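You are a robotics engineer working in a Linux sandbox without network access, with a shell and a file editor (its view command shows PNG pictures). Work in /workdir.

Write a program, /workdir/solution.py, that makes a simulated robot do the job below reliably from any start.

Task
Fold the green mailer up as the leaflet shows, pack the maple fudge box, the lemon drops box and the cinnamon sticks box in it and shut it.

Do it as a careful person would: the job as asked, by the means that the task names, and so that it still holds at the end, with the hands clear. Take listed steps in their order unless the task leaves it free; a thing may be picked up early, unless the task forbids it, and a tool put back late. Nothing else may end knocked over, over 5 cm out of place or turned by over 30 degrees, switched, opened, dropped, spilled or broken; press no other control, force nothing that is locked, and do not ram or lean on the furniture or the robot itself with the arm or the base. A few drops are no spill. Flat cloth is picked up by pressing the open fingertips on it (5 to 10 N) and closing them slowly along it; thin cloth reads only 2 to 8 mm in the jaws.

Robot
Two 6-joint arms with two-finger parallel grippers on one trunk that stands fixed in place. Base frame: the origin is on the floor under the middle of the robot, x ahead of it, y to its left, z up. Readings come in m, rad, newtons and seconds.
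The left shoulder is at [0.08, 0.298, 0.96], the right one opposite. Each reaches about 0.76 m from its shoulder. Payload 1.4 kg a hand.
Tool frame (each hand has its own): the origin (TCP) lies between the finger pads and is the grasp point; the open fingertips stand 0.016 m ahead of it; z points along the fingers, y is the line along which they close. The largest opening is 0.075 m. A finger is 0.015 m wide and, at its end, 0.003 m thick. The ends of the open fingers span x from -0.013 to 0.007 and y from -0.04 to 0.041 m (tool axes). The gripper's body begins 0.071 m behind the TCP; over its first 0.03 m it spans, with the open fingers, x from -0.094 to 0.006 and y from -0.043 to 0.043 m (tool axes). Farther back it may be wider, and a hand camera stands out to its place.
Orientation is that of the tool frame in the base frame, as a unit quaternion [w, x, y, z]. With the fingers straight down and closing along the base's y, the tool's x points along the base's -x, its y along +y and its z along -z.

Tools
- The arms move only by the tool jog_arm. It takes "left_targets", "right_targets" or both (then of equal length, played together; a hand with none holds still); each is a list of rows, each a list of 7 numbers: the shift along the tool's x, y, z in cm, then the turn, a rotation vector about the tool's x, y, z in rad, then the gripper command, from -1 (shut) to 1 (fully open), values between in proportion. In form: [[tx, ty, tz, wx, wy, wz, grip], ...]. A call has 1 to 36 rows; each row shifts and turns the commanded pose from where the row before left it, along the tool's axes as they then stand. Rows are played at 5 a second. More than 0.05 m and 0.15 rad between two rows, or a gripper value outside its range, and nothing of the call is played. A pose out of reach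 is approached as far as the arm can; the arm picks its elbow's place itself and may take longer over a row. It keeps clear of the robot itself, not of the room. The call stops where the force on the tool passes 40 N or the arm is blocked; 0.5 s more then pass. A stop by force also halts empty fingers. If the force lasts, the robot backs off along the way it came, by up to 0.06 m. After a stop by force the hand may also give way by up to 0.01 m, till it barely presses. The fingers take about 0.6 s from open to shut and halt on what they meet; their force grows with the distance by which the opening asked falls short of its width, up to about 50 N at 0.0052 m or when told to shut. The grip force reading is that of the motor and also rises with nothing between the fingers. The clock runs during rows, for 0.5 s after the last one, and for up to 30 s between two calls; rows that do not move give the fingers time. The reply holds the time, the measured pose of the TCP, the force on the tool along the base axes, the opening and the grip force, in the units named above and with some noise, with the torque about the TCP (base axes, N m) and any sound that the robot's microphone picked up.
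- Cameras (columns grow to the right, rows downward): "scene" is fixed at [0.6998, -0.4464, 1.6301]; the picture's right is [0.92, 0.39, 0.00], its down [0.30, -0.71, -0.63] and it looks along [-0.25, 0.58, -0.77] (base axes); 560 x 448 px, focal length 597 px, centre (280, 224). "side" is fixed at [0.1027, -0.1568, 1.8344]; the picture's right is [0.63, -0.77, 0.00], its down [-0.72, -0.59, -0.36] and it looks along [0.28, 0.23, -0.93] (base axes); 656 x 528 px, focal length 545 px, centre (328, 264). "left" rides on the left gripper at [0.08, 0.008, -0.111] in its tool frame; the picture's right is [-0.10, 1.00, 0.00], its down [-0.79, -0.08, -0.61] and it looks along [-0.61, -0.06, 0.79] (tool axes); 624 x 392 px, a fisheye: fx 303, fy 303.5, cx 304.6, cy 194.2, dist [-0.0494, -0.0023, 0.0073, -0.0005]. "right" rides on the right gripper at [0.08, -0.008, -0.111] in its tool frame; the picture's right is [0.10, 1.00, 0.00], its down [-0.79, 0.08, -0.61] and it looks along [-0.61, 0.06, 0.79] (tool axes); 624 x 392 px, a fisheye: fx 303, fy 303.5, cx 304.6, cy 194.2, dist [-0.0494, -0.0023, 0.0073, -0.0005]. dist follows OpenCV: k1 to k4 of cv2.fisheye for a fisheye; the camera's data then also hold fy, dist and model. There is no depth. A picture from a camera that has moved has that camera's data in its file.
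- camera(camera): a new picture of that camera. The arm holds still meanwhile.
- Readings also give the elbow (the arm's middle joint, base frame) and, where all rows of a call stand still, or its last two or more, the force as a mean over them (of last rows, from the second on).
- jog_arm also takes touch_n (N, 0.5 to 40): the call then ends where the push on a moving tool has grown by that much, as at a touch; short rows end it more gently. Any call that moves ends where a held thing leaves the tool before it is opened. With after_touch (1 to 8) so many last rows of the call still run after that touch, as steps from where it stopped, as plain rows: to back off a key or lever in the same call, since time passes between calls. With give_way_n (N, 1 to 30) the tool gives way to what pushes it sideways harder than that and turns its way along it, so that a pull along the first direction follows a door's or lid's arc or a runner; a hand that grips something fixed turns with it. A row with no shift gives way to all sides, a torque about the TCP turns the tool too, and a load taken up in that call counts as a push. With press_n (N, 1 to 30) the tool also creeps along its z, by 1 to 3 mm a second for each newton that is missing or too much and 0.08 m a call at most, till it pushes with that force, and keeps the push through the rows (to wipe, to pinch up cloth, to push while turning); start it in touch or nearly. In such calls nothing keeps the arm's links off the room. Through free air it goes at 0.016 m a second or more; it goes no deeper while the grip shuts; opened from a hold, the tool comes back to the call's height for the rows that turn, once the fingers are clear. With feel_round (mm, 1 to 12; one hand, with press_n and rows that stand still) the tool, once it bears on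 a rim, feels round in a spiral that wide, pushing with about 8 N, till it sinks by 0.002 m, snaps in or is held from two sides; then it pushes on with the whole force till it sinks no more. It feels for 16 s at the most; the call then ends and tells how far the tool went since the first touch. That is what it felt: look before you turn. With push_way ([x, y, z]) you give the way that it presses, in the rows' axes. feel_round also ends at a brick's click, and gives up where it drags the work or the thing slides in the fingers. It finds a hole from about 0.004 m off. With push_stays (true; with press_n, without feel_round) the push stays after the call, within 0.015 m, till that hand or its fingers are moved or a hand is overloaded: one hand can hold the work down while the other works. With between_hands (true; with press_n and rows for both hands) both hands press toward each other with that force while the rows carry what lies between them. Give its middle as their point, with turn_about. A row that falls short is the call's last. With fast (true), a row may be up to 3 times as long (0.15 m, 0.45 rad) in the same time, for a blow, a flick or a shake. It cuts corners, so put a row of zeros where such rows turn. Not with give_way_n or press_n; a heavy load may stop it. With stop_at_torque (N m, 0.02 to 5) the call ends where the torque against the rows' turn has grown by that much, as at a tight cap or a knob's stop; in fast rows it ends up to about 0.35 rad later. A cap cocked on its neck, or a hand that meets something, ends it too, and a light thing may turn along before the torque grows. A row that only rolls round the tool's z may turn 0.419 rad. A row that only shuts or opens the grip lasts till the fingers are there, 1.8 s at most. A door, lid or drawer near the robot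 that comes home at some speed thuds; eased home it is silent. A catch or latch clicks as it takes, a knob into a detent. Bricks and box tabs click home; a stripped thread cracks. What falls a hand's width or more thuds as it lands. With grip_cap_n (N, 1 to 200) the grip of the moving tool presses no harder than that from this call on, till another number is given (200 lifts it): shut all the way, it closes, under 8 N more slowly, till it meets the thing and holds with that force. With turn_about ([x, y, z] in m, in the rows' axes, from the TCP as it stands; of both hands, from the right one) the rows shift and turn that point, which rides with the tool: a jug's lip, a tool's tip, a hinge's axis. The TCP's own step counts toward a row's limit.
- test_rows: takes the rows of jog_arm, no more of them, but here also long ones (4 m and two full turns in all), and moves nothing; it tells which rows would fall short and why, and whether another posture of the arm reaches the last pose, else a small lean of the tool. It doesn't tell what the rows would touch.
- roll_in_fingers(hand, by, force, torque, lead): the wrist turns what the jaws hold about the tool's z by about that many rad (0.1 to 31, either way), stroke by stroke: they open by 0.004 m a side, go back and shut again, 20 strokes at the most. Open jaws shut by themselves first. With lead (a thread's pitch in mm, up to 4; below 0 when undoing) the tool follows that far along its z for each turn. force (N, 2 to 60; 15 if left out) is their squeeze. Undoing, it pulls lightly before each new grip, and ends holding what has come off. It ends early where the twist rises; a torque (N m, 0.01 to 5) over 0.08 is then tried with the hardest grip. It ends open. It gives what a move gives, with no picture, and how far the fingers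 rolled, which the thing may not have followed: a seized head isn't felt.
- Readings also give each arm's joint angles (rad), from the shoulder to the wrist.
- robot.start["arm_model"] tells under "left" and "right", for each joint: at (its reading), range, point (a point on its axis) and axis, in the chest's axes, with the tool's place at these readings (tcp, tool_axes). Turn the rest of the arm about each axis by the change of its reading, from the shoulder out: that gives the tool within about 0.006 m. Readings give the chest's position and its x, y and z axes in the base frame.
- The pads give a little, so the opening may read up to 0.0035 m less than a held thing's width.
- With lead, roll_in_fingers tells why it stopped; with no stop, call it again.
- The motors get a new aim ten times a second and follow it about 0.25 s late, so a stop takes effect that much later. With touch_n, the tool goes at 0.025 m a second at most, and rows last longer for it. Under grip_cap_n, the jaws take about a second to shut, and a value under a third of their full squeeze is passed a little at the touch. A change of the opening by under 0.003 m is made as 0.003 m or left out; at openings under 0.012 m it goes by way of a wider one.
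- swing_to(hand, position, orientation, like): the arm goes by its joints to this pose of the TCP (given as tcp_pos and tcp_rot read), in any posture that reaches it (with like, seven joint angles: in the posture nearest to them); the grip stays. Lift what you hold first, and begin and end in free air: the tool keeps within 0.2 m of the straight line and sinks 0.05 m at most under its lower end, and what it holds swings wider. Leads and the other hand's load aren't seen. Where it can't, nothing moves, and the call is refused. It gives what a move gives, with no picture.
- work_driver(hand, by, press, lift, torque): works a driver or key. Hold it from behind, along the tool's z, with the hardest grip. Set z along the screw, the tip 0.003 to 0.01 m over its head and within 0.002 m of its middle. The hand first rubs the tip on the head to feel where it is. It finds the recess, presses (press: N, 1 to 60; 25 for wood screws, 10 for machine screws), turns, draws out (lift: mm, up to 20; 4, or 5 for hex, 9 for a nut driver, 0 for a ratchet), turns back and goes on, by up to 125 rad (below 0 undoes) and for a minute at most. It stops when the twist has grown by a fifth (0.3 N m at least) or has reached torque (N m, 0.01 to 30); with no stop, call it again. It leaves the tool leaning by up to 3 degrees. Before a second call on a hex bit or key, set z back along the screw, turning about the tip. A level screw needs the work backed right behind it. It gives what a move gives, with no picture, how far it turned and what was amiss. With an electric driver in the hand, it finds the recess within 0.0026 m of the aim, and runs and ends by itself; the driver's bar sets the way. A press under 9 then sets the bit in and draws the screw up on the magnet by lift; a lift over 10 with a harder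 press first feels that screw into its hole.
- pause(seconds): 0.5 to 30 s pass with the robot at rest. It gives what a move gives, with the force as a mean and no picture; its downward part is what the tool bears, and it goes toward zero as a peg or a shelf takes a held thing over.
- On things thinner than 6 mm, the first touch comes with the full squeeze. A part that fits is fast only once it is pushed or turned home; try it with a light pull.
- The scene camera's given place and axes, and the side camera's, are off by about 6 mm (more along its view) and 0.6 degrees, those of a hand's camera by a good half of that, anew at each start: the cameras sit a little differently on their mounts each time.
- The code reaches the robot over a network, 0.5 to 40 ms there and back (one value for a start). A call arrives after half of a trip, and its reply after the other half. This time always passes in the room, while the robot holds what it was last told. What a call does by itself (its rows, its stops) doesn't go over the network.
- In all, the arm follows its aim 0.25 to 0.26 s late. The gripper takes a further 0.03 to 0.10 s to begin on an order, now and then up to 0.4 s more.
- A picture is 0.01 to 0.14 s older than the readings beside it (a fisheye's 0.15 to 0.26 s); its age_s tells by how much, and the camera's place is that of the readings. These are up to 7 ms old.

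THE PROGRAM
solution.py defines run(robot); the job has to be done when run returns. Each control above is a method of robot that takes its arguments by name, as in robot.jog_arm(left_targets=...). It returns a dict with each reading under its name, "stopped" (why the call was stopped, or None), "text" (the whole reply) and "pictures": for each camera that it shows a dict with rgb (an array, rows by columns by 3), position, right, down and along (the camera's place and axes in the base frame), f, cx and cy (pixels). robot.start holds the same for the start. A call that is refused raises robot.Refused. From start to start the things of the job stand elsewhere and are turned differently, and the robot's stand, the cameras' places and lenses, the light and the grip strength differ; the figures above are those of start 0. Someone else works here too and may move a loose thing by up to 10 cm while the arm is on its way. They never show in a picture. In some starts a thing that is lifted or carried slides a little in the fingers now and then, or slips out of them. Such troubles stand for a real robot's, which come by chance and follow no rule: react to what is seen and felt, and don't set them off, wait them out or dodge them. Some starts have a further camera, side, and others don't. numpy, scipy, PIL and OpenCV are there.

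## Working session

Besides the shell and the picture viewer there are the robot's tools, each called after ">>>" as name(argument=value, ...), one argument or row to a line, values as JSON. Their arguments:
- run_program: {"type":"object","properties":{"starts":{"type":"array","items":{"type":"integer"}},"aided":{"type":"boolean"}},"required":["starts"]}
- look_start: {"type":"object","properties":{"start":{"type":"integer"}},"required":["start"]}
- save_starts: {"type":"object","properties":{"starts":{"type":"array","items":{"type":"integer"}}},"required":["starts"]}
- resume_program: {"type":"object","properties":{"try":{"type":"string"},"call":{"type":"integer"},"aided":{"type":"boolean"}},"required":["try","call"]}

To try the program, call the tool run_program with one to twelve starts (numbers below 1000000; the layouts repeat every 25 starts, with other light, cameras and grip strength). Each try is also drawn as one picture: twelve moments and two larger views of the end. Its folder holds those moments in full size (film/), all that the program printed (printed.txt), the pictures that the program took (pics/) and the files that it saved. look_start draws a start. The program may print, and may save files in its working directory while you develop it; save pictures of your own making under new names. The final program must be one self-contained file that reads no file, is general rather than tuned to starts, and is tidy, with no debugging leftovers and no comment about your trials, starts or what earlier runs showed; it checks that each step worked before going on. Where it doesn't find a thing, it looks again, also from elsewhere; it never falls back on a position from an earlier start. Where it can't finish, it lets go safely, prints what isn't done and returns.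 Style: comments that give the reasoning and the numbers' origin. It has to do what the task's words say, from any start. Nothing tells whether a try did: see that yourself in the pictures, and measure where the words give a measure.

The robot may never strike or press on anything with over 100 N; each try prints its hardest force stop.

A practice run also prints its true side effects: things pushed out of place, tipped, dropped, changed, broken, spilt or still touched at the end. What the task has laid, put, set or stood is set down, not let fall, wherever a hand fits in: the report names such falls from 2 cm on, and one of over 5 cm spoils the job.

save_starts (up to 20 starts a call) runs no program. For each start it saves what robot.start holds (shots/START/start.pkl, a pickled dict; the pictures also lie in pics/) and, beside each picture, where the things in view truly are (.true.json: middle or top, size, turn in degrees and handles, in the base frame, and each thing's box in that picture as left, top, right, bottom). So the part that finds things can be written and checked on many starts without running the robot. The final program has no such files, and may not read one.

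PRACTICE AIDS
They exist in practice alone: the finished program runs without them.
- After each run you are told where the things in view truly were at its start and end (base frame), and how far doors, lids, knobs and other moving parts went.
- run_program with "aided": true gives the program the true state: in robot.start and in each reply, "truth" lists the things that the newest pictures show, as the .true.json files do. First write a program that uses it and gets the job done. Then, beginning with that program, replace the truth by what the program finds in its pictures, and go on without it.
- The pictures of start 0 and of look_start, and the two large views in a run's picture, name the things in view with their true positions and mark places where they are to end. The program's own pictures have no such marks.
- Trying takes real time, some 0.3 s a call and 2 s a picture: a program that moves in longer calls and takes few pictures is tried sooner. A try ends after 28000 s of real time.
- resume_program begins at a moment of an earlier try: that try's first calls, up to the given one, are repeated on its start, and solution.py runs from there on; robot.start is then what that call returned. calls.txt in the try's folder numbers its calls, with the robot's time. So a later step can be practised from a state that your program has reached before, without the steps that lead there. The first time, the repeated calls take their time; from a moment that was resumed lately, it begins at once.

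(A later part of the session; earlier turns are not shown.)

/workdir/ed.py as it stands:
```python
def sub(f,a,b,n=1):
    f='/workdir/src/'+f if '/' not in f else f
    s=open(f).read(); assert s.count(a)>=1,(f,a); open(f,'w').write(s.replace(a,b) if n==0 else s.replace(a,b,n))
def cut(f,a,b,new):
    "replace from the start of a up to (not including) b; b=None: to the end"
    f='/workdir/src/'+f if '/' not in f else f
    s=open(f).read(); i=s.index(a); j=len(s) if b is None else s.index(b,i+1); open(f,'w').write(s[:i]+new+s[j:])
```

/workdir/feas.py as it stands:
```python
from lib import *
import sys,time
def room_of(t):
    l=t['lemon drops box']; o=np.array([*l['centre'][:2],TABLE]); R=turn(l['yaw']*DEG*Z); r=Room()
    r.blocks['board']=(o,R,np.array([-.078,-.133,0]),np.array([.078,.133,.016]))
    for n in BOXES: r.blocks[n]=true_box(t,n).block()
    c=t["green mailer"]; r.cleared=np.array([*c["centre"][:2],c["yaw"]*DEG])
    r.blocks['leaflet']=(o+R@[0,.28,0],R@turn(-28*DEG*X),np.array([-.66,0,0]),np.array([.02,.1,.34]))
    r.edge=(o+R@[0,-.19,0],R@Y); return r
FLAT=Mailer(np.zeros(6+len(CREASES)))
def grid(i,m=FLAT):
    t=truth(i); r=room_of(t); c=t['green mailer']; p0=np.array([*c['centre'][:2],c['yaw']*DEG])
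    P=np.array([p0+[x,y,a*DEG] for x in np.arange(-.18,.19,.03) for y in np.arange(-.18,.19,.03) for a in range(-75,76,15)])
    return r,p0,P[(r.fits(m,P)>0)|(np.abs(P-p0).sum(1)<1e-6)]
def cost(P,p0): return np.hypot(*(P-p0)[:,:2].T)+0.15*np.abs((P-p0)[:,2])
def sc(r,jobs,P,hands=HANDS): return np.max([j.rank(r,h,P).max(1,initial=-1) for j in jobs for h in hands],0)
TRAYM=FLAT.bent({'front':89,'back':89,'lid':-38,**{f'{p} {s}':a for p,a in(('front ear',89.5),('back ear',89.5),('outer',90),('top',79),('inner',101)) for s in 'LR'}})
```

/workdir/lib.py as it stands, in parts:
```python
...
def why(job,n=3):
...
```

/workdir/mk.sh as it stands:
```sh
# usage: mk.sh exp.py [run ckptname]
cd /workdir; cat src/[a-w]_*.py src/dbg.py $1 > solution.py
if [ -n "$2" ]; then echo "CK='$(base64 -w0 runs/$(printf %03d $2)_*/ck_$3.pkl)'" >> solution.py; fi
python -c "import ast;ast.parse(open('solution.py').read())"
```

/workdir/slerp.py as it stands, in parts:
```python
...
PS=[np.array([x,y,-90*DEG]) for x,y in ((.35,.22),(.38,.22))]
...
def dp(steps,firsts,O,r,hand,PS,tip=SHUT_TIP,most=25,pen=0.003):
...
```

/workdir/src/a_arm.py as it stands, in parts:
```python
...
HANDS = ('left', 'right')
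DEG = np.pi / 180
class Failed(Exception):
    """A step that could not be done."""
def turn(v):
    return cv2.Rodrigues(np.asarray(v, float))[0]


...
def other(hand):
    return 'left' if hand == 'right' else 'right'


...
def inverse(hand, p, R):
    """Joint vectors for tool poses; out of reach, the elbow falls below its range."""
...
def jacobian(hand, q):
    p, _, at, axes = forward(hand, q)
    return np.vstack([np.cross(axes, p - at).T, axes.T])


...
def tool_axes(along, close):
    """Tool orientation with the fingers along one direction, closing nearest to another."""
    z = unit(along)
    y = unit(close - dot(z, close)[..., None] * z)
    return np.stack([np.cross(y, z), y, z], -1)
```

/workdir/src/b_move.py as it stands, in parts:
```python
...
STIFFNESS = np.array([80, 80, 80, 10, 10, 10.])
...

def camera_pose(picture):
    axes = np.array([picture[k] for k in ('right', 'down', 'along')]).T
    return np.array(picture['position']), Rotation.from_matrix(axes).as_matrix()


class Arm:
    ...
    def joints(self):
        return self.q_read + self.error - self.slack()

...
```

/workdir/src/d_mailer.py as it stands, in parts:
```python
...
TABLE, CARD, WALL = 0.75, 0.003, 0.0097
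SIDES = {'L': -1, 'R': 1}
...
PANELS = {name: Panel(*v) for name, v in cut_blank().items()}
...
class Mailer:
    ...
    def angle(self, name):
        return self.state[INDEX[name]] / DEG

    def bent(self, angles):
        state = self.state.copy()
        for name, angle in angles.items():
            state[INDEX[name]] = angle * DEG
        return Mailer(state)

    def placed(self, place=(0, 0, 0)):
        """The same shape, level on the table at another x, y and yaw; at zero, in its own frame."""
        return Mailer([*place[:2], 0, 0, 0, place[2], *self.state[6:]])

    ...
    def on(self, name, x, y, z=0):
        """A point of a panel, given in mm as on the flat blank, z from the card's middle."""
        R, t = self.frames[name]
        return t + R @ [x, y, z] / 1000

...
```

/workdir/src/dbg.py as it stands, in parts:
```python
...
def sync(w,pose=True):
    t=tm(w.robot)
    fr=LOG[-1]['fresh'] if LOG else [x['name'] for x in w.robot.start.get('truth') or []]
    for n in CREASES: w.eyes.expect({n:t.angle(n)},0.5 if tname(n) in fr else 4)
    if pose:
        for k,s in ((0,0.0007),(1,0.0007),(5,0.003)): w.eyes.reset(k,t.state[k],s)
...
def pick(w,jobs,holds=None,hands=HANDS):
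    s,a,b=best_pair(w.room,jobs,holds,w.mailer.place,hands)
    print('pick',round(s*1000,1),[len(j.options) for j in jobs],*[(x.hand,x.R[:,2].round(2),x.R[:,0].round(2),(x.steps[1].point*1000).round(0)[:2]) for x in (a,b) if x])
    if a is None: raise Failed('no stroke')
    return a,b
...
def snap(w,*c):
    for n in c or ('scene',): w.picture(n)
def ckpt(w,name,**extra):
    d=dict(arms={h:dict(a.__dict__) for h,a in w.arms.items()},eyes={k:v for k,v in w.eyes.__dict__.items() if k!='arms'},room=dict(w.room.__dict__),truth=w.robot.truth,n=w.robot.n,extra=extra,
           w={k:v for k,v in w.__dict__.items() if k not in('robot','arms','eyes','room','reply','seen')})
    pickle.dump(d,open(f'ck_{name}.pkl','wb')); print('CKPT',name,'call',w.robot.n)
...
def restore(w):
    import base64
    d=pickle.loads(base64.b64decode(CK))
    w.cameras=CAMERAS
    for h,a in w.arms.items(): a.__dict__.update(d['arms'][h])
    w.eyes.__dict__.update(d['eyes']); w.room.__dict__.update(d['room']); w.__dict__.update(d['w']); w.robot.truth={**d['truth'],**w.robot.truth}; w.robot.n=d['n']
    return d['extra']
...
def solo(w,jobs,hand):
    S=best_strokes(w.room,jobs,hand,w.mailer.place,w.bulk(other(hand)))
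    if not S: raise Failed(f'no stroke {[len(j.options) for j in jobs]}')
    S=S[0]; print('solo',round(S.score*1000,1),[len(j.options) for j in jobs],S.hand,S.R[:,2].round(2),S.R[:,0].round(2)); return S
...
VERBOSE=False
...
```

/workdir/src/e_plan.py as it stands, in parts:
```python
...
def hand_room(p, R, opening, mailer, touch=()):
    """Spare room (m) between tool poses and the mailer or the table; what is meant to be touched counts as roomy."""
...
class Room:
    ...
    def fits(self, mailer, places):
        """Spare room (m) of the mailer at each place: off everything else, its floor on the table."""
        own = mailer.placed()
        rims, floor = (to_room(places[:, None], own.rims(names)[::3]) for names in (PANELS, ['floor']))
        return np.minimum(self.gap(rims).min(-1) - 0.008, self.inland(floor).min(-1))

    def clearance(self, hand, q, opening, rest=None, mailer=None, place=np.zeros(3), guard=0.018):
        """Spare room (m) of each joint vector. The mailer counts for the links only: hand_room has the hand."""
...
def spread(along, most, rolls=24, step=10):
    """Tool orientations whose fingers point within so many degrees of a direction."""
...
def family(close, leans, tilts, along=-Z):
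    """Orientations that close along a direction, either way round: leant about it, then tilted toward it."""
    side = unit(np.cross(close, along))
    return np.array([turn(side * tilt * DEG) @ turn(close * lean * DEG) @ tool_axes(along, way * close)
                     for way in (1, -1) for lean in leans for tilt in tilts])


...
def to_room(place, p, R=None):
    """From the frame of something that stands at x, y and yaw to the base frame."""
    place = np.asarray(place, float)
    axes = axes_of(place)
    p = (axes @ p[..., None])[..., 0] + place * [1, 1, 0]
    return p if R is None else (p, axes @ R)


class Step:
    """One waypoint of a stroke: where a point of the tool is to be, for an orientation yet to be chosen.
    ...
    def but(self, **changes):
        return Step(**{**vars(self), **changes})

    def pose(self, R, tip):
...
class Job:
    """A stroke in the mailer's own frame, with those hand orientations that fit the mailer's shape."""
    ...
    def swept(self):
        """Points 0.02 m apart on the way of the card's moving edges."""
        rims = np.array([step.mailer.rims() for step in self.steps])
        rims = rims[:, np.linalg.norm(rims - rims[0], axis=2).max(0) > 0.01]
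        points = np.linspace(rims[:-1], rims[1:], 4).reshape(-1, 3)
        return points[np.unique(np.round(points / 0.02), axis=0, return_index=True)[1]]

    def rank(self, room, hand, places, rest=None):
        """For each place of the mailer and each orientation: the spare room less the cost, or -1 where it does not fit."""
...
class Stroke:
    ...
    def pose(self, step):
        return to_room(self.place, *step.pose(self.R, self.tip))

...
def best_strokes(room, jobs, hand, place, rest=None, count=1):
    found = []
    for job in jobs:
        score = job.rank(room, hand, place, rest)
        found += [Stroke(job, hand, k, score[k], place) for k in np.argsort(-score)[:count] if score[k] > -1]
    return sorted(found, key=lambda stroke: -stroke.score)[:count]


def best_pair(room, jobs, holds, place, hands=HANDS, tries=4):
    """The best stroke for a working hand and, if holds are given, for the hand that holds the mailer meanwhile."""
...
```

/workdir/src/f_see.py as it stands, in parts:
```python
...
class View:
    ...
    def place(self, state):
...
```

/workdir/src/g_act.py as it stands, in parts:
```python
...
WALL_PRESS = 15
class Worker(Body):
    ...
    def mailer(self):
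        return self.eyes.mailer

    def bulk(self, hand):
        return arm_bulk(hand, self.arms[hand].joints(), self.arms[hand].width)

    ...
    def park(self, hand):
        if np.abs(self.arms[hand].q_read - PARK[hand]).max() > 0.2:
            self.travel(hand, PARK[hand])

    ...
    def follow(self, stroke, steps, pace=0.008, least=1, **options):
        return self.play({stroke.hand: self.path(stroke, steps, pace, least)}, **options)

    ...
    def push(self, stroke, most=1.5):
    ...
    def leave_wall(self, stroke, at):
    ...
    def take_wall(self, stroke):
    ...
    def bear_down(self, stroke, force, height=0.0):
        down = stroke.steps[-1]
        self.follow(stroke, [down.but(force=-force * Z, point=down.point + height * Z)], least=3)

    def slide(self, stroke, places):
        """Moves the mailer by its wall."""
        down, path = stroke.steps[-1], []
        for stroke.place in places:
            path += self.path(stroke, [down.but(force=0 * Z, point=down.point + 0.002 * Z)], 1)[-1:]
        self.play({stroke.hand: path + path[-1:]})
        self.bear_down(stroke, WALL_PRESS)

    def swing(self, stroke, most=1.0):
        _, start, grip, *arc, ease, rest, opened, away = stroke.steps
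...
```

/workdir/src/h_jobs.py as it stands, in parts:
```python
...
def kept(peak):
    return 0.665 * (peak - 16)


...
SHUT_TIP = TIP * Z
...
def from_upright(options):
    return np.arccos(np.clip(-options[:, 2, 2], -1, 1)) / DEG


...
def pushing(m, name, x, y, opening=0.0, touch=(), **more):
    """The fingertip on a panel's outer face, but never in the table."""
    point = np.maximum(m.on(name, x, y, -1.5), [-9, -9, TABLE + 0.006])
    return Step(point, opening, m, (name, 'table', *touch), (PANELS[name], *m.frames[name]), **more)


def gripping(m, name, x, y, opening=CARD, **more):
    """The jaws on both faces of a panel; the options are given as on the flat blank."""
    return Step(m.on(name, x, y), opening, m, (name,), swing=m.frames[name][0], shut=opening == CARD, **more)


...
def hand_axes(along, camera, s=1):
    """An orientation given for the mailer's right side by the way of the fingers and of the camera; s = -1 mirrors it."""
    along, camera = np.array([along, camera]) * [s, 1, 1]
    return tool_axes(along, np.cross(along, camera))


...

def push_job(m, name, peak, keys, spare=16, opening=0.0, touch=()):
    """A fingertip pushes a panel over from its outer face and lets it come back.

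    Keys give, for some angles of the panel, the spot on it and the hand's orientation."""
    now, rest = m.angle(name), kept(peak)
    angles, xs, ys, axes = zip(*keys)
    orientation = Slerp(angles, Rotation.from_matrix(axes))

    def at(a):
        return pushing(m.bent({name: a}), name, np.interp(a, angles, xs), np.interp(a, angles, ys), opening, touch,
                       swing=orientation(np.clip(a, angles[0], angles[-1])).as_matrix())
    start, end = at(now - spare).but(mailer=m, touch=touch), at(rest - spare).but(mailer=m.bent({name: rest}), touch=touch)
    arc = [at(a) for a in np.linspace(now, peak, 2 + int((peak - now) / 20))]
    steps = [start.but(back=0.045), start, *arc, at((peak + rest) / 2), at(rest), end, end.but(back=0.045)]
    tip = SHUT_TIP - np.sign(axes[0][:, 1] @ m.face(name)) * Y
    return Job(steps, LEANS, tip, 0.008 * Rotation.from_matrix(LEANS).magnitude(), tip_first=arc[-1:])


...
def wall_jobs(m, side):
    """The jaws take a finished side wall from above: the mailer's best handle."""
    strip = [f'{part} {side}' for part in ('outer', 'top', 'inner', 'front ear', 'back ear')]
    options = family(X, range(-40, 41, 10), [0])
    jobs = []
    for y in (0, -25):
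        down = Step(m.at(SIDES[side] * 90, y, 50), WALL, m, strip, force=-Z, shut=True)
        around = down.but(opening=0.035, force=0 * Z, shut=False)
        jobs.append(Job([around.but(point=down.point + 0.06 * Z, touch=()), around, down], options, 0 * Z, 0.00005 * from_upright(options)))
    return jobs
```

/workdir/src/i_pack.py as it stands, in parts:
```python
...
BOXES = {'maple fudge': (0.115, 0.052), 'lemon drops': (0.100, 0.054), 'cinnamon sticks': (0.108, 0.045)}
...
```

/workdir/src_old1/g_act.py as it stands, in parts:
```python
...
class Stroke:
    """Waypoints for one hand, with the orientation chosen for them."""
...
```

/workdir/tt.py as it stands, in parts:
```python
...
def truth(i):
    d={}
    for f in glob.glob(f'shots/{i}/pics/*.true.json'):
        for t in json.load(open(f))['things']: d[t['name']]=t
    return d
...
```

```bash
cd /workdir; cat > t2.py <<'EOF'
from feas import *
def tuck_try(m,peak,l1,al,t0):
    now=m.angle('lid'); s=np.sign(al) or 1
    x=s*np.interp(abs(al),[0,30,60,90],[0,45,60,63]); y=237+np.interp(abs(al),[0,60,90],[50,45,35])
    at=lambda a,l,o=CARD:gripping(m.bent({'tuck':a,'lid':l}),'tuck',x,y,o)
    start=at(t0,now,0.06).but(point=m.on('tuck',x,y),mailer=m); arc=[at(a,np.interp(a,[t0,peak],[now,l1])) for a in np.linspace(t0,peak,6)]
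    end=at(kept(peak),min(now,kept(l1+32)),0.06)
    O=np.array([tool_axes(turn(-al*DEG*Z)@(-Y),w*Z) for w in (1,-1)])
    return Job([start.but(back=0.04,touch=()),start,*arc,end,end.but(back=0.04)],O,0*Z)
for i,Ps in ((8,[(.345,.19,-80),(.36,.27,-54),(.33,.3,-90),(.36,.12,-60)]),(4,[(.39,0,-80),(.39,0,-50),(.36,-.1,-90)])):
  r=room_of(truth(i)); [r.blocks.pop(n) for n in BOXES]
  for P in Ps:
    P=np.array([*P[:2],P[2]*DEG])
    for wing in (0,80):
      m=TRAYM.bent({'wing L':wing,'wing R':wing}); W=wall_jobs(m,'L')+wall_jobs(m,'R')
      for t0,l1 in ((35,-45),(35,-65)):
        out=''
        for al in range(-90,91,15):
            J=tuck_try(m,118,l1,al,t0)
            for h in HANDS:
                v=J.rank(r,h,P).max(initial=-1)
                if v>0: hv=best_pair(r,[J],W,P,[h])[0]; out+=f' {h[0]}{al}:{v*1000:.0f}'+(f'H{hv*1000:.0f}' if hv>-1 else '')
        print(i,P.round(2),wing,t0,l1,out)
EOF
python t2.py
```

```text
8 [0.34 0.19 -1.4] 0 35 -45  l-45:3H3 l-30:4 r75:11H4 r90:3H3
8 [0.34 0.19 -1.4] 0 35 -65  l-45:3H3 l-30:4H2 r75:11H10 r90:3H3
8 [0.34 0.19 -1.4] 80 35 -45 
8 [0.34 0.19 -1.4] 80 35 -65 
8 [0.36 0.27 -0.94] 0 35 -45  l-60:4H4 l-45:3H3 l-30:6H6 l-15:8
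8 [0.36 0.27 -0.94] 0 35 -65  l-60:12H9 l-45:12H9 l-30:12H9 l-15:10
8 [0.36 0.27 -0.94] 80 35 -45  l-30:6H1
8 [0.36 0.27 -0.94] 80 35 -65  l-30:12H3
8 [0.33 0.3 -1.57] 0 35 -45  r75:11H11 r90:3H3
8 [0.33 0.3 -1.57] 0 35 -65  r75:11H11 r90:3H3
8 [0.33 0.3 -1.57] 80 35 -45 
8 [0.33 0.3 -1.57] 80 35 -65 
8 [0.36 0.12 -1.05] 0 35 -45  l-45:8H8 l-30:12H1 l-15:4
8 [0.36 0.12 -1.05] 0 35 -65  l-75:11H11 l-60:12H11 l-45:12H11 l-30:12H3 l-15:4
8 [0.36 0.12 -1.05] 80 35 -45  l-30:12H1 l-15:4
8 [0.36 0.12 -1.05] 80 35 -65  l-30:12H3 l-15:4
4 [0.39 0 -1.4] 0 35 -45  l-90:3H3 l-75:11H11 l-60:12H11 l-45:12H11
4 [0.39 0 -1.4] 0 35 -65  l-90:3H3 l-75:11H11 l-60:12H11 l-45:12H11
4 [0.39 0 -1.4] 80 35 -45 
4 [0.39 0 -1.4] 80 35 -65 
4 [0.39 0 -0.87] 0 35 -45  l-60:12H12 l-45:12H12 l-30:12H3
4 [0.39 0 -0.87] 0 35 -65  l-75:11H11 l-60:12H11 l-45:12H11 l-30:12H4
4 [0.39 0 -0.87] 80 35 -45  l-30:12H1
4 [0.39 0 -0.87] 80 35 -65  l-30:12H3
4 [0.36 -0.1 -1.57] 0 35 -45  l-90:3H3 l-75:11H11 l-60:12H11 r45:3H3
4 [0.36 -0.1 -1.57] 0 35 -65  l-90:3H3 l-75:11H11 l-60:12H11 r45:3H3
4 [0.36 -0.1 -1.57] 80 35 -45 
4 [0.36 -0.1 -1.57] 80 35 -65 
```

```bash
cd /workdir; cat > t2.py <<'EOF'
from slerp import *
r=room_of(truth(8)); [r.blocks.pop(n) for n in BOXES]
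O=spread(-Z,90,24,12)
def score(step,O,tips,r,hand,PS,first=False):
    p,R=step.pose(O,tips); s=np.minimum(hand_room(p,R,step.opening,step.mailer,step.touch),0.02)
    if first: s=s-first*np.linalg.norm(p+(R@(tips*[1,step.opening/2,1])[...,None])[...,0]-step.point,axis=1)
    k=np.flatnonzero(s>-0.004)
    for P in PS:
        if len(k): s[k]=np.minimum(s[k],r.clearance(hand,inverse(hand,*to_room(P,p[k],R[k])),step.opening,None,step.mailer,P,0.022))
    return s
import slerp; slerp.score=score
M=TRAYM.bent({'tuck':72})
for sd,hand,P in (('L','left',(.345,.19,-80)),('L','left',(.36,.27,-54)),('R','right',(.345,.19,-80)),('R','left',(.36,.27,-54)),('R','left',(.33,.3,-90))):
    s=SIDES[sd]; n='wing '+sd; print(sd,hand,P); PS=[np.array([*P[:2],P[2]*DEG])]
    K=[(-20,-38),(0,-36),(30,-25),(60,-25),(90,-30),(115,-34),(140,-40)]
    steps=[pushing(M.bent({n:a,'lid':l}),n,s*124,193) for a,l in K]
    out=dp(steps,[0.3]*3+[0.5]*4,O,r,hand,PS,most=30,pen=0.002)
    if out: print('     standoff',[round(np.linalg.norm(p+R@SHUT_TIP-st.point)*1000) for st,R in zip(steps,out) for p,_ in [st.pose(R,SHUT_TIP)]])
EOF
python t2.py
```

```text
L left (0.345, 0.19, -80)
  per step [9, 11, 11, 11, 11, 11, 11]
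  cost 3.9
    9 z [0.13 -0.16 -0.98] x [0.98 -0.1 0.15]
    10 z [0.38 -0.15 -0.91] x [0.92 -0.08 0.39]
    11 z [0.38 -0.15 -0.91] x [0.92 -0.08 0.39]
    11 z [0.38 -0.15 -0.91] x [0.92 -0.08 0.39]
    11 z [0.4 0.06 -0.91] x [0.91 -0.12 0.39]
    11 z [0.52 0.28 -0.81] x [0.86 -0.19 0.48]
    11 z [0.52 0.28 -0.81] x [0.86 -0.19 0.48]
     standoff [22, 18, 11, 7, 6, 4, 2]
L left (0.36, 0.27, -54)
  per step [9, 11, 11, 11, 11, 11, 11]
  cost 2.6
    9 z [0.5 -0.31 -0.81] x [0.77 -0.27 0.58]
    11 z [0.7 -0.24 -0.67] x [0.62 -0.26 0.74]
    11 z [0.7 -0.24 -0.67] x [0.62 -0.26 0.74]
    11 z [0.7 -0.24 -0.67] x [0.62 -0.26 0.74]
    11 z [0.7 -0.24 -0.67] x [0.62 -0.26 0.74]
    11 z [0.7 -0.24 -0.67] x [0.62 -0.26 0.74]
    11 z [0.74 -0.03 -0.67] x [0.62 -0.35 0.7]
     standoff [19, 16, 7, 5, 5, 3, 2]
R right (0.345, 0.19, -80)
  per step [9, 11, 11, 11, 11, 11, 11]
  cost 2.2
    9 z [-0.98 -0.15 -0.1] x [0.08 -0.86 0.5]
    11 z [-0.99 0.06 -0.1] x [-0.11 -0.83 0.54]
    11 z [-0.92 0.23 -0.31] x [-0.38 -0.73 0.58]
    11 z [-0.92 0.23 -0.31] x [-0.38 -0.73 0.58]
    11 z [-0.92 0.23 -0.31] x [-0.38 -0.73 0.58]
    11 z [-0.92 0.23 -0.31] x [-0.38 -0.73 0.58]
    11 z [-0.92 0.23 -0.31] x [-0.38 -0.73 0.58]
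     standoff [16, 11, 7, 5, 2, 1, 2]
R left (0.36, 0.27, -54)
  per step [5, 8, 9, 10, 11, 11, 11]
  cost 16.1
    5 z [0 0 -1] x [-0.99 0.11 0]
    8 z [0.21 0.03 -0.98] x [-0.97 0.11 -0.2]
    8 z [0.08 0.19 -0.98] x [-0.98 -0.14 -0.1]
    10 z [-0.25 0.32 -0.91] x [-0.9 -0.42 0.11]
    11 z [-0.25 0.32 -0.91] x [-0.9 -0.42 0.11]
    11 z [-0.25 0.32 -0.91] x [-0.9 -0.42 0.11]
    11 z [-0.25 0.32 -0.91] x [-0.9 -0.42 0.11]
     standoff [26, 26, 23, 9, 6, 5, 3]
R left (0.33, 0.3, -90)
  per step [9, 9, 11, 11, 11, 11, 11]
  cost 6.5
    9 z [0.13 -0.16 -0.98] x [-0.98 -0.16 -0.1]
    9 z [0.13 -0.16 -0.98] x [-0.98 0.1 -0.15]
    10 z [-0.21 -0.03 -0.98] x [-0.97 0.11 0.2]
    11 z [-0.4 -0.06 -0.91] x [-0.91 0.12 0.39]
    11 z [-0.4 -0.06 -0.91] x [-0.91 0.12 0.39]
    11 z [-0.58 0.12 -0.81] x [-0.81 0.07 0.59]
    11 z [-0.58 0.12 -0.81] x [-0.81 0.07 0.59]
     standoff [22, 20, 14, 6, 6, 4, 3]
```

```bash
cd /workdir; python - <<'EOF'
from ed import *
sub('h_jobs.py',"def push_job(m, name, peak, keys, spare=16, opening=0.0, touch=()):","def push_job(m, name, peak, keys, spare=16, opening=0.0, touch=(), gives=None):")
sub('h_jobs.py','''    Keys give, for some angles of the panel, the spot on it and the hand's orientation."""''','''    Keys give, for some angles of the panel, the spot on it and the hand's orientation; gives, how far its parent yields there."""''')
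sub('h_jobs.py','''    def at(a):
        return pushing(m.bent({name: a}), name, np.interp(a, angles, xs)''','''    def at(a, loaded=False):
        parent = PANELS[name].parent
        bent = m.bent({name: a, **({parent: m.angle(parent) + np.interp(a, angles, gives)} if gives and loaded else {})})
        return pushing(bent, name, np.interp(a, angles, xs)''')
sub('h_jobs.py',"arc = [at(a) for a in np.linspace(now, peak, 2 + int((peak - now) / 20))]","arc = [at(a, True) for a in np.linspace(now, peak, 2 + int((peak - now) / 20))]")
EOF
cat > src/j_shut.py <<'EOF'


# ---------------------------------------------------------------- shutting
def tuck_jobs(m, peak, lean=-62):
    """The jaws take the tuck flap by its edge and fold it; the lid goes back meanwhile, which spares the wrist."""
    jobs, now = [], m.angle('lid')
    for across, first in itertools.product((-75, -60, -45, -30, 30, 45, 60, 75), (10, 35)):
        x, y = np.sign(across) * min(1.5 * abs(across), 30 + abs(across) / 2, 62), np.interp(abs(across), [0, 60, 90], [287, 282, 272])

        def at(a, lid, opening=CARD):
            return gripping(m.bent({'tuck': a, 'lid': lid}), 'tuck', x, y, opening)
        start, end = at(first, now, 0.06).but(point=m.on('tuck', x, y), mailer=m), at(kept(peak), -kept(-lean), 0.06)
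        arc = [at(a, np.interp(a, [first, peak], [now, lean])) for a in np.linspace(first, peak, 7)]
        steps = [start.but(back=0.045, touch=()), start, start.but(opening=CARD, shut=True), *arc,
                 at((peak + kept(peak)) / 2, (lean - kept(-lean)) / 2), end.but(opening=CARD, shut=True), end, end.but(back=0.045)]
        options = np.array([tool_axes(turn(-across * DEG * Z) @ -Y, way * Z) for way in (1, -1)])
        jobs.append(Job(steps, options, 0 * Z, 0.00005 * first))
    return jobs


def wing_jobs(m, side, peak):
    """Friction keeps the fingertip on its spot, so the lid yields only a little under the push."""
    s, jobs = SIDES[side], []
    for lean, camera in ((20, -X), (35, -X), (50, -X), (70, -Y)):
        keys = [(a, s * 124, 193, hand_axes(turn(more * DEG * Y) @ [-np.sin(lean * DEG), forward, -np.cos(lean * DEG)], camera, s))
                for a, more, forward in ((-20, -5, -0.2), (30, 0, -0.15), (60, 0, -0.1), (90, 3, 0.05), (140, 10, 0.25))]
        jobs.append(push_job(m, 'wing ' + side, peak, keys, 20, gives=[0, 12, 12, 6, -3]))
    return jobs
EOF
cat > t2.py <<'EOF'
from feas import *
r=room_of(truth(8)); [r.blocks.pop(n) for n in BOXES]
t0=time.time(); T=tuck_jobs(TRAYM,118); print(time.time()-t0,[len(j.options) for j in T])
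M=TRAYM.bent({'tuck':72,'lid':-32}); W={sd:wing_jobs(M,sd,140) for sd in 'LR'}; print(time.time()-t0,[len(j.options) for j in W['L']])
H=wall_jobs(M,'L')+wall_jobs(M,'R')
for P in ((.345,.19,-80),(.358,.268,-53),(.33,.3,-90),(.36,.15,-65)):
    P=np.array([*P[:2],P[2]*DEG]); print(P,'tuck',[round(best_pair(r,T,h,P)[0]*1000) for h in (None,H)],{sd+hd[0]:[round(best_pair(r,W[sd],h,P,[hd])[0]*1000) for h in (None,H)] for sd in 'LR' for hd in HANDS})
EOF
python t2.py
```

```text
0.3755161762237549 [1, 1, 1, 1, 2, 2, 2, 2, 2, 2, 2, 2, 1, 1, 1, 1]
1.5521249771118164 [27, 27, 27, 27]
[0.345 0.19 -1.396] tuck [8, 1] {'Ll': [9, 2], 'Lr': [-1000, -1000], 'Rl': [-1000, -1000], 'Rr': [9, -1000]}
[0.358 0.268 -0.925] tuck [9, 8] {'Ll': [11, 8], 'Lr': [-1000, -1000], 'Rl': [-1000, -1000], 'Rr': [-1000, -1000]}
[0.33 0.3 -1.571] tuck [8, 7] {'Ll': [3, -1000], 'Lr': [-1000, -1000], 'Rl': [3, -1000], 'Rr': [10, -1000]}
[0.36 0.15 -1.134] tuck [9, 8] {'Ll': [11, 8], 'Lr': [-1000, -1000], 'Rl': [-1000, -1000], 'Rr': [-1000, -1000]}
```

```bash
cd /workdir; cat > src/e30.py <<'EOF'
def main(w):
    global VERBOSE; VERBOSE=True
    ex=restore(w); m=w.mailer.placed()
    S,H=pick(w,tuck_jobs(m,118),wall_jobs(m,'L')+wall_jobs(m,'R'))
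    w.take_wall(H); w.bear_down(H,WALL_PRESS); sync(w); w.swing(S); sync(w); snap(w); w.leave_wall(H,H.steps[-1]); w.park(H.hand); sync(w); ckpt(w,'tuck')
    S=solo(w,wing_jobs(w.mailer.placed(),'L',115),'left'); w.push(S); sync(w); w.park('left'); snap(w); ckpt(w,'wingL')
EOF
sh mk.sh src/e30.py 51 packed
```

```text
(no output)
```

>>> resume_program(
  try="051_start8",
  call=648,
  aided=true,
)

```text
start 8: the program ran to its end; ended at 1022 s after 72 calls; force stops 0; side effects: none; picture: runs/052_start8/film.png
truly, at the start (base frame, m): green mailer middle [0.401, 0.186, 0.751], turned -44.0 degrees; maple fudge box middle [0.581, -0.098, 0.774], turned -45.0 degrees; green mailer inside top [0.404, 0.189, 0.753], turned -44.0 degrees; lemon drops box middle [0.643, -0.035, 0.774], turned -45.0 degrees; cinnamon sticks box middle [0.706, 0.027, 0.774], turned -45.0 degrees; green mailer left outer wall middle [0.308, 0.275, 0.751], turned to -0.0 degrees (shut 90.0, open 0.0); green mailer left front ear middle [0.255, 0.2, 0.751], turned to -0.0 degrees (shut 90.0, open 0.0); green mailer left wall top middle [0.279, 0.302, 0.751], turned to 0.0 degrees (shut 90.0, open 0.0); green mailer left inner wall middle [0.252, 0.328, 0.751], turned to 0.0 degrees (shut 90.0, open 0.0); green mailer left back ear middle [0.38, 0.331, 0.751], turned to 0.0 degrees (shut 90.0, open 0.0); green mailer front wall middle [0.338, 0.12, 0.751], turned to 0.0 degrees (shut 90.0, open 0.0); green mailer back wall middle [0.465, 0.253, 0.751], turned to -0.0 degrees (shut 90.0, open 0.0); green mailer right front ear middle [0.422, 0.041, 0.751], turned to -0.0 degrees (shut 90.0, open 0.0); green mailer left lid wing middle [0.448, 0.393, 0.751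], turned to 0.0 degrees (shut 90.0, open 0.0); green mailer right outer wall middle [0.495, 0.097, 0.751], turned to -0.0 degrees (shut 90.0, open 0.0); green mailer lid middle [0.527, 0.318, 0.751], turned to -0.0 degrees (shut 90.0, open 0.0)
truly, at the end (base frame, m): green mailer middle [0.352, 0.22, 0.751], turned -43.0 degrees; maple fudge box middle [0.351, 0.22, 0.761], turned -44.0 degrees; green mailer inside top [0.355, 0.223, 0.753], turned -43.0 degrees; lemon drops box middle [0.353, 0.218, 0.777], turned -43.0 degrees; cinnamon sticks box middle [0.355, 0.223, 0.793], turned -44.0 degrees; green mailer left lid wing middle [0.329, 0.354, 0.87], turned to 1.4 degrees (shut 90.0, open 0.0); green mailer tuck flap middle [0.413, 0.286, 0.943], turned to 68.5 degrees (shut 90.0, open 0.0); green mailer left wall top middle [0.287, 0.282, 0.823], turned to 78.5 degrees (shut 90.0, open 0.0); green mailer lid middle [0.409, 0.28, 0.87], turned to -30.5 degrees (shut 90.0, open 0.0); green mailer left outer wall middle [0.284, 0.284, 0.787], turned to 89.7 degrees (shut 90.0, open 0.0); green mailer left inner wall middle [0.289, 0.279, 0.789], turned to 100.8 degrees (shut 90.0, open 0.0); green mailer back wall middle [0.391, 0.261, 0.787], turned to 90.9 degrees (shut 90.0, open 0.0); green mailer front wall middle [0.314, 0.179, 0.787], turned to 89.6 degrees (shut 90.0, open 0.0)
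truly, parts that move: green mailer left outer wall turns from 90 (shut) to 0 (open) degrees: -0 at the start, -0 to 90.1 on the way, 89.7 at the end; green mailer left front ear turns from 90 (shut) to 0 (open) degrees: -0 at the start, -0 to 89.6 on the way, 89.5 at the end; green mailer left wall top turns from 90 (shut) to 0 (open) degrees: 0 at the start, 0 to 79.8 on the way, 78.5 at the end; green mailer left inner wall turns from 90 (shut) to 0 (open) degrees: 0 at the start, 0 to 100.8 on the way, 100.8 at the end; green mailer left back ear turns from 90 (shut) to 0 (open) degrees: 0 at the start, 0 to 89.5 on the way, 89.5 at the end; green mailer front wall turns from 90 (shut) to 0 (open) degrees: 0 at the start, 0 to 89.9 on the way, 89.6 at the end; green mailer back wall turns from 90 (shut) to 0 (open) degrees: -0 at the start, -0 to 90.9 on the way, 90.9 at the end; green mailer right front ear turns from 90 (shut) to 0 (open) degrees: -0 at the start, -0 to 89.7 on the way, 89.5 at the end
pick 8.0 [1, 1, 1, 1, 2, 2, 2, 2, 2, 2, 2, 2, 1, 1, 1, 1] ('left', array([0.71, -0.71, 0]), array([-0.71, -0.71, 0]), array([-52, 157])) ('right', array([0, 0.64, -0.77]), array([0, -0.77, -0.64]), array([90, 0]))
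look moved hand by [-0.4 3.4 1.4]
662 wall: off [0 1 0] w 8.9 F [-2 4 0] Ft [1 3 2] front=90 back=89 lid=-38 feL=90 beL~90 outerL~90 topL=79 innerL=101 feR=90 beR~90 wingR=-5 outerR=90 topR=80 innerR=100 moved [1 -2 1]
  lag right 160 [-0.02 0.13 0.09 0.23 0.05 0.03]
Stopped: stopped in row 4 (right hand): the arm was blocked; the commanded pose
look moved hand by [3.5 -1.9 -1.7]
668 grip: off [1 -3 2] w 10.8 F [-1 5 2] lid=-44 tuck=23
670 arc0: off [2 0 3] w 2.7 F [-2 6 3] lid=-37 tuck=34
671 arc1: off [1 -4 6] w 2.4 F [-2 5 4] Ft [1 -2 -4] lid=-39 tuck=45
672 arc2: off [1 -1 2] w 2.4 F [-2 4 2] Ft [2 -2 -6] lid=-46 tuck=62
673 arc3: off [1 -1 1] w 2.7 F [-2 2 2] Ft [2 1 -5] lid=-50 tuck=76
674 arc4: off [1 -2 -2] w 2.4 F [-2 3 3] Ft [2 1 -6] lid=-54 tuck=91
675 arc5: off [0 -2 -2] w 2.4 F [-2 1 3] Ft [2 2 -7] lid=-58 tuck=105
676 arc6: off [0 -1 -2] w 2.4 F [-2 -1 5] Ft [0 2 -6] lid=-62 tuck=120
684 peak3: off [-2 1 1] w 2.4 F [0 -3 -4] Ft [-1 3 2] back=87 lid=-60 tuck=117
687 away: off [0 0 0] w 60.5 F [3 0 -3] back=89 lid=-32 tuck=69 moved [1 2 -1]
CKPT tuck call 692
solo 10.1 [27, 27, 27, 27] left [0 0 1] [1 0 0]
look moved hand by [-1.8 1.5 4.2]
699 arc0: off [-1 2 -1] F [0 6 0] Ft [1 -5 0] 
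701 arc1: off [-2 4 0] F [-2 6 0] Ft [2 -4 0] lid=-26 wingL=3 moved [-1 -6 3]
703 arc2: off [-1 1 -1] F [-4 5 -1] Ft [2 -3 0] lid=-25 moved [7 -15 7]
704 arc3: off [2 -1 0] F [-2 4 0] Ft [0 -3 0]  moved [17 -24 9]
705 arc4: off [0 -2 0] F [-2 4 0] Ft [1 -3 -1]  moved [25 -30 10]
706 arc5: off [1 -2 0] F [-3 4 0] Ft [0 -3 0] back=91 lid=-26 moved [31 -33 10]
707 arc6: off [0 -1 1] F [-4 5 -1] Ft [1 -3 0] lid=-28 moved [33 -34 10]
715 peak3: off [0 2 1] F [1 0 0] Ft [-3 1 1]  moved [33 -35 10]
718 away: off [-1 3 -6] F [1 -2 -2] lid=-30 moved [33 -36 10]
CKPT wingL call 720
```

```bash
cd /workdir
cat > t2.py <<'EOF'
from feas import *
r=room_of(truth(8)); [r.blocks.pop(n) for n in BOXES]
M=TRAYM.bent({'tuck':69,'lid':-32}); W={sd:wing_jobs(M,sd,140) for sd in 'LR'}
H=wall_jobs(M,'L'); P=np.array([.345,.19,-80*DEG])
for j in H: print([(o[:,2].round(2)[1],o[1,0].round(1),round(v*1000)) for o,v in zip(j.options,j.rank(r,'left',P))])
for j in W['R']:
    for S in best_strokes(r,[j],'right',P,None,3):
        print(round(S.score*1000),S.R[:,2].round(2),[round(h.rank(r,'left',P,S.bulk()).max()*1000) for h in H], [round(h.rank(r,'left',P,(to_room(P,j.swept()),np.full(len(j.swept()),-0.012))).max()*1000) for h in H])
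EOF
python t2.py | sed 's/np.float64//g'
```

```text
[((0.17), (1.0), -1000), ((0.34), (-0.9), 0), ((0.5), (-0.9), -1000), ((0.64), (-0.8), -1000)]
[((0.0), (-1.0), -1000), ((0.17), (-1.0), -1000), ((0.34), (-0.9), -1000), ((0.5), (-0.9), -1000), ((0.64), (-0.8), -1000)]
9 [-0.14 0.17 0.98] [-1000, -1000] [-1000, -1000]
9 [-0.16 0.16 0.98] [-1000, -1000] [-1000, -1000]
6 [-0.17 0.14 0.98] [-1000, -1000] [-1000, -1000]
```

```bash
cd /workdir; python - <<'EOF'
from ed import *
sub('h_jobs.py',"    for y in (0, -25):\n","    for y in (0, -25, -40):\n")
EOF
cat >> src/j_shut.py <<'EOF'


def front_wall_jobs(m):
    options, jobs = family(Y, range(-50, 51, 10), [0]), []
    for x in (-50, 50):
        down = Step(m.at(x, -56.6, 62), CARD, m, ('front',), force=-Z, shut=True)
        around = down.but(opening=0.03, force=0 * Z, shut=False)
        jobs.append(Job([around.but(point=down.point + 0.05 * Z, touch=()), around, down], options, 0 * Z, 0.00005 * from_upright(options)))
    return jobs
EOF
cat > t2.py <<'EOF'
from feas import *
i=int(sys.argv[1]); r=room_of(truth(i)); [r.blocks.pop(n) for n in BOXES]
M=TRAYM.bent({'tuck':69,'lid':-32}); W={sd:wing_jobs(M,sd,140) for sd in 'LR'}
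H={'L':wall_jobs(M,'L'),'R':wall_jobs(M,'R'),'F':front_wall_jobs(M)}
f=lambda v:f'{v*1000:3.0f}' if v>-1 else '  -'
for yaw in (-100,-85,-70,-55):
  print('yaw',yaw)
  for x in (.34,.38,.42):
    row=''
    for y in eval(sys.argv[2]):
        P=np.array([x,y,yaw*DEG])
        if r.fits(M,P[None])[0]<0: row+='              . |'; continue
        row+=' '.join(''.join(f(best_pair(r,W[sd],H[h],P,[hand],2)[0]) for h in (o,'F')) for sd,o,hand in (('L','R','left'),('R','L','right')))+'   |'
    print(x,row,flush=True)
EOF
python t2.py 8 "(.1,.15,.2,.25,.3)"
```

```text
yaw -100
0.34               . |              . |  0  3   3 10   | -3 -3   3  3   |  -  -   3  9   |
0.38               . |  -  -   8 10   |  -  -   8 10   |  -  -   8  4   |  -  -   8  9   |
0.42   -  -   8 10   |  -  -   8 10   |  -  -   8 10   |  -  -   8  7   |  -  -   8  9   |
yaw -85
0.34               . |  3  9   - 10   |  3  9   - 10   |  3  8   - 10   |  -  4  -0  9   |
0.38               . |  8  9   8 10   |  8  8   8  9   | -3 -3   8  9   |  -  -   -  -   |
0.42   8  8   -  -   |  3  3   -  -   |  -  -   -  -   |  -  -   -  -   |  -  -   -  -   |
yaw -70
0.34               . |  8 10   -  -   |  8 11   -  -   |  8  9   -  -   |  4  9   -  -   |
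0.38   8 10   -  -   |  8 10   -  -   |  8  9   -  -   |  8  9   -  -   |  3  5   -  -   |
0.42   8 10   -  -   |  8 10   -  -   |  8  9   -  -   |  8  9   -  -   |  -  -   -  -   |
yaw -55
0.34               . |  8 10   -  -   |  8 10   -  -   |  8 10   -  -   |  4  5   -  -   |
0.38   8  9   -  -   |  8 10   -  -   |  8 10   -  -   |  8  5   -  -   |  3  -   -  -   |
0.42   8  9   -  -   |  8 10   -  -   |  8  5   -  -   |  4  -   -  -   |  -  -   -  -   |
```

```bash
cd /workdir; python - <<'EOF'
from ed import *
sub('b_move.py',"def camera_pose(","""def most_press(hand, q):
    \"\"\"The hardest downward push at a posture: an arm that is 0.1 m short of its aim counts as blocked.\"\"\"
    J = jacobian(hand, q)[:3]
    return 0.075 / np.linalg.norm(J @ (J[2] / STIFFNESS))


def camera_pose(""")
sub('g_act.py',"""        down = stroke.steps[-1]
        self.follow(stroke, [down.but(force=-force * Z,""","""        down = stroke.steps[-1]
        force = min(force, most_press(stroke.hand, stroke.joints(down)))
        self.follow(stroke, [down.but(force=-force * Z,""")
sub('g_act.py',"""        self.bear_down(stroke, WALL_PRESS)

""","""        self.bear_down(stroke, 0)

    def move_mailer(self, place):
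        m = self.mailer
        places = np.linspace(m.place, place, 2 + int(max(np.linalg.norm((place - m.place)[:2]) / 0.015, abs(place[2] - m.yaw) / 0.06)))
        score, hand, job, k = max(((ranks.max(), hand, job, ranks.argmax()) for job in handle_jobs(m.placed()) if len(job.kept) for hand in HANDS
                                   for ranks in [job.rank(self.room, hand, places).min(0)]), key=lambda found: found[0])
        if score == -1:
            raise Failed('no grip to move the mailer by')
        stroke = Stroke(job, hand, k, score, m.place)
        self.park(other(hand))
        self.take_wall(stroke)
        self.slide(stroke, places[1:])
        self.leave_wall(stroke, stroke.steps[-1])

""")
EOF
cat >> src/j_shut.py <<'EOF'


def handle_jobs(m):
    return wall_jobs(m, 'L') + wall_jobs(m, 'R') + front_wall_jobs(m)


def lid_push_jobs(m, peak):
    """The straight side of the shut fingers pushes the lid's far crease forward."""
    def at(a):
        return pushing(m.bent({'lid': a}), 'lid', 0, 215, touch=('tuck',))
    now, options = m.angle('lid'), family(X, range(-30, 31, 10), [0])
    start, end = at(now - 8).but(mailer=m, touch=()), at(kept(peak) - 8).but(mailer=m.bent({'lid': kept(peak)}), touch=())
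    arc = [at(a) for a in np.linspace(now, peak, 2 + int((peak - now) / 8))]
    steps = [start.but(back=0.04), start, *arc, at((peak + kept(peak)) / 2), at(kept(peak)), end, end.but(back=0.04)]
    return [Job(steps, options, SHUT_TIP, 0.00005 * from_upright(options))]
EOF
cat > src/e31.py <<'EOF'
def main(w):
    global VERBOSE; VERBOSE=True
    ex=restore(w); w.move_mailer(np.array([.36,.18,-87*DEG])); sync(w); print(w.mailer.place)
    for sd,hand in (('L','left'),('R','right')):
        m=w.mailer.placed(); S,H=pick(w,wing_jobs(m,sd,115),handle_jobs(m),[hand]); w.park(hand)
        w.take_wall(H); w.bear_down(H,6); sync(w); w.push(S); sync(w); w.leave_wall(H,H.steps[-1]); w.park(hand); w.park(H.hand); snap(w); sync(w); ckpt(w,'wing'+sd)
    S=solo(w,lid_push_jobs(w.mailer.placed(),45),'left'); w.push(S); sync(w); w.park('left'); snap(w)
EOF
sh mk.sh src/e31.py 52 tuck
cat > t2.py <<'EOF'
from feas import *
r=room_of(truth(8)); M=TRAYM.bent({'tuck':69,'lid':-32,'wing L':70,'wing R':70}); J=lid_push_jobs(M,45)[0]; print(len(J.options),(J.rank(r,'left',np.array([.36,.18,-87*DEG]))*1000).round()); why(J,2)
EOF
python t2.py
```

```text
9 [-1000 -1000 -1000 -1000 -1000 -1000 9 8 -1]
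best per step [26 15 15 15 15 15 15 15 15 15 15 15 15 15 15 15 38]
 z [0 -0.5 -0.87] x [0 -0.87 0.5] [22 15 14 14 14 14 14 14 14 14 14 14 14 14 14 13 38]
    {} table 157 190
 z [0 -0.34 -0.94] x [0 -0.94 0.34] [19 14 15 15 14 14 14 14 14 14 14 14 14 14 14 13 33]
    {} table 158 210
```

>>> resume_program(
  try="052_start8",
  call=692,
  aided=true,
)

```text
start 8: the program ran to its end; ended at 1077 s after 62 calls; force stops 0; side effects: none; picture: runs/053_start8/film.png
truly, at the start (base frame, m): green mailer middle [0.401, 0.186, 0.751], turned -44.0 degrees; maple fudge box middle [0.581, -0.098, 0.774], turned -45.0 degrees; green mailer inside top [0.404, 0.189, 0.753], turned -44.0 degrees; lemon drops box middle [0.643, -0.035, 0.774], turned -45.0 degrees; cinnamon sticks box middle [0.706, 0.027, 0.774], turned -45.0 degrees; green mailer left outer wall middle [0.308, 0.275, 0.751], turned to -0.0 degrees (shut 90.0, open 0.0); green mailer left front ear middle [0.255, 0.2, 0.751], turned to -0.0 degrees (shut 90.0, open 0.0); green mailer left wall top middle [0.279, 0.302, 0.751], turned to 0.0 degrees (shut 90.0, open 0.0); green mailer left inner wall middle [0.252, 0.328, 0.751], turned to 0.0 degrees (shut 90.0, open 0.0); green mailer left back ear middle [0.38, 0.331, 0.751], turned to 0.0 degrees (shut 90.0, open 0.0); green mailer front wall middle [0.338, 0.12, 0.751], turned to 0.0 degrees (shut 90.0, open 0.0); green mailer back wall middle [0.465, 0.253, 0.751], turned to -0.0 degrees (shut 90.0, open 0.0); green mailer right front ear middle [0.422, 0.041, 0.751], turned to -0.0 degrees (shut 90.0, open 0.0); green mailer left lid wing middle [0.448, 0.393, 0.751], turned to 0.0 degrees (shut 90.0, open 0.0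); green mailer right outer wall middle [0.495, 0.097, 0.751], turned to -0.0 degrees (shut 90.0, open 0.0); green mailer lid middle [0.527, 0.318, 0.751], turned to -0.0 degrees (shut 90.0, open 0.0)
truly, at the end (base frame, m): green mailer middle [0.361, 0.179, 0.751], turned -87.0 degrees; maple fudge box middle [0.36, 0.18, 0.761], turned -88.0 degrees; lemon drops box middle [0.36, 0.177, 0.777], turned -87.0 degrees; cinnamon sticks box middle [0.364, 0.179, 0.793], turned -89.0 degrees; green mailer left lid wing middle [0.409, 0.29, 0.877], turned to 5.7 degrees (shut 90.0, open 0.0); green mailer left wall top middle [0.357, 0.269, 0.823], turned to 78.4 degrees (shut 90.0, open 0.0); green mailer tuck flap middle [0.388, 0.18, 0.944], turned to 69.0 degrees (shut 90.0, open 0.0); green mailer left outer wall middle [0.356, 0.272, 0.787], turned to 89.7 degrees (shut 90.0, open 0.0); green mailer left inner wall middle [0.357, 0.265, 0.789], turned to 100.9 degrees (shut 90.0, open 0.0); green mailer lid middle [0.417, 0.182, 0.877], turned to -2.1 degrees (shut 90.0, open 0.0); green mailer front wall middle [0.304, 0.176, 0.787], turned to 90.4 degrees (shut 90.0, open 0.0)
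truly, parts that move: green mailer left outer wall turns from 90 (shut) to 0 (open) degrees: -0 at the start, -0 to 89.7 on the way, 89.7 at the end; green mailer left front ear turns from 90 (shut) to 0 (open) degrees: -0 at the start, -0 to 89.5 on the way, 89.5 at the end; green mailer left wall top turns from 90 (shut) to 0 (open) degrees: 0 at the start, 0 to 78.7 on the way, 78.4 at the end; green mailer left inner wall turns from 90 (shut) to 0 (open) degrees: 0 at the start, 0 to 100.9 on the way, 100.9 at the end; green mailer left back ear turns from 90 (shut) to 0 (open) degrees: 0 at the start, 0 to 89.5 on the way, 89.5 at the end; green mailer front wall turns from 90 (shut) to 0 (open) degrees: 0 at the start, 0 to 90.4 on the way, 90.4 at the end; green mailer back wall turns from 90 (shut) to 0 (open) degrees: -0 at the start, -0 to 91.1 on the way, 91 at the end; green mailer right front ear turns from 90 (shut) to 0 (open) degrees: -0 at the start, -0 to 89.5 on the way, 89.5 at the end
look moved hand by [3.2 0.4 3.4]
700 wall: off [1 1 -1] w 2.4 F [2 3 2] front=90 back=89 lid=-32 tuck~69 feL~90 beL~90 outerL=90 topL=78 innerL=101 feR=90 beR=90 wingR~-5 outerR=90 topR=80 innerR=99
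[0.36 0.179 -1.519]
pick 7.9 [27, 27, 27, 27] ('left', array([0.14, -0.17, 0.98]), array([0.98, -0.14, -0.17]), array([-121, 106])) ('right', array([-0.34, 0, -0.94]), array([0.94, 0, -0.34]), array([50, -57]))
look moved hand by [2.4 -0.6 0.4]
717 wall: off [-1 1 1] w 2.7 F [2 -2 0] Ft [-6 5 2] 
look moved hand by [1.7 -0.8 3.8]
725 arc0: off [2 3 0] F [-1 7 0] wingL=3
727 arc1: off [2 5 2] F [-2 8 0] Ft [1 -4 -1] lid=-22 wingL=7
729 arc2: off [-3 2 0] F [-3 7 1] back=91 lid=-10 wingL=11
731 arc3: off [-3 1 -3] F [-4 6 0] Ft [4 -2 0] lid=-1 wingL=14
732 arc4: off [-2 -5 -2] F [-4 5 0] Ft [3 -1 0] lid=8 wingL=12
733 arc5: off [1 0 3] F [-5 5 1] Ft [3 -1 -2] 
734 arc6: off [-1 2 3] F [-7 5 4] Ft [3 -2 -3] 
744 peak4: off [1 2 2] F [1 -1 4] wingL=16
747 away: off [-3 4 -2] F [0 1 -3] lid=-2 wingL=6
CKPT wingL call 754
pick -1000 [26, 27, 27, 27]
FAILED no stroke
```

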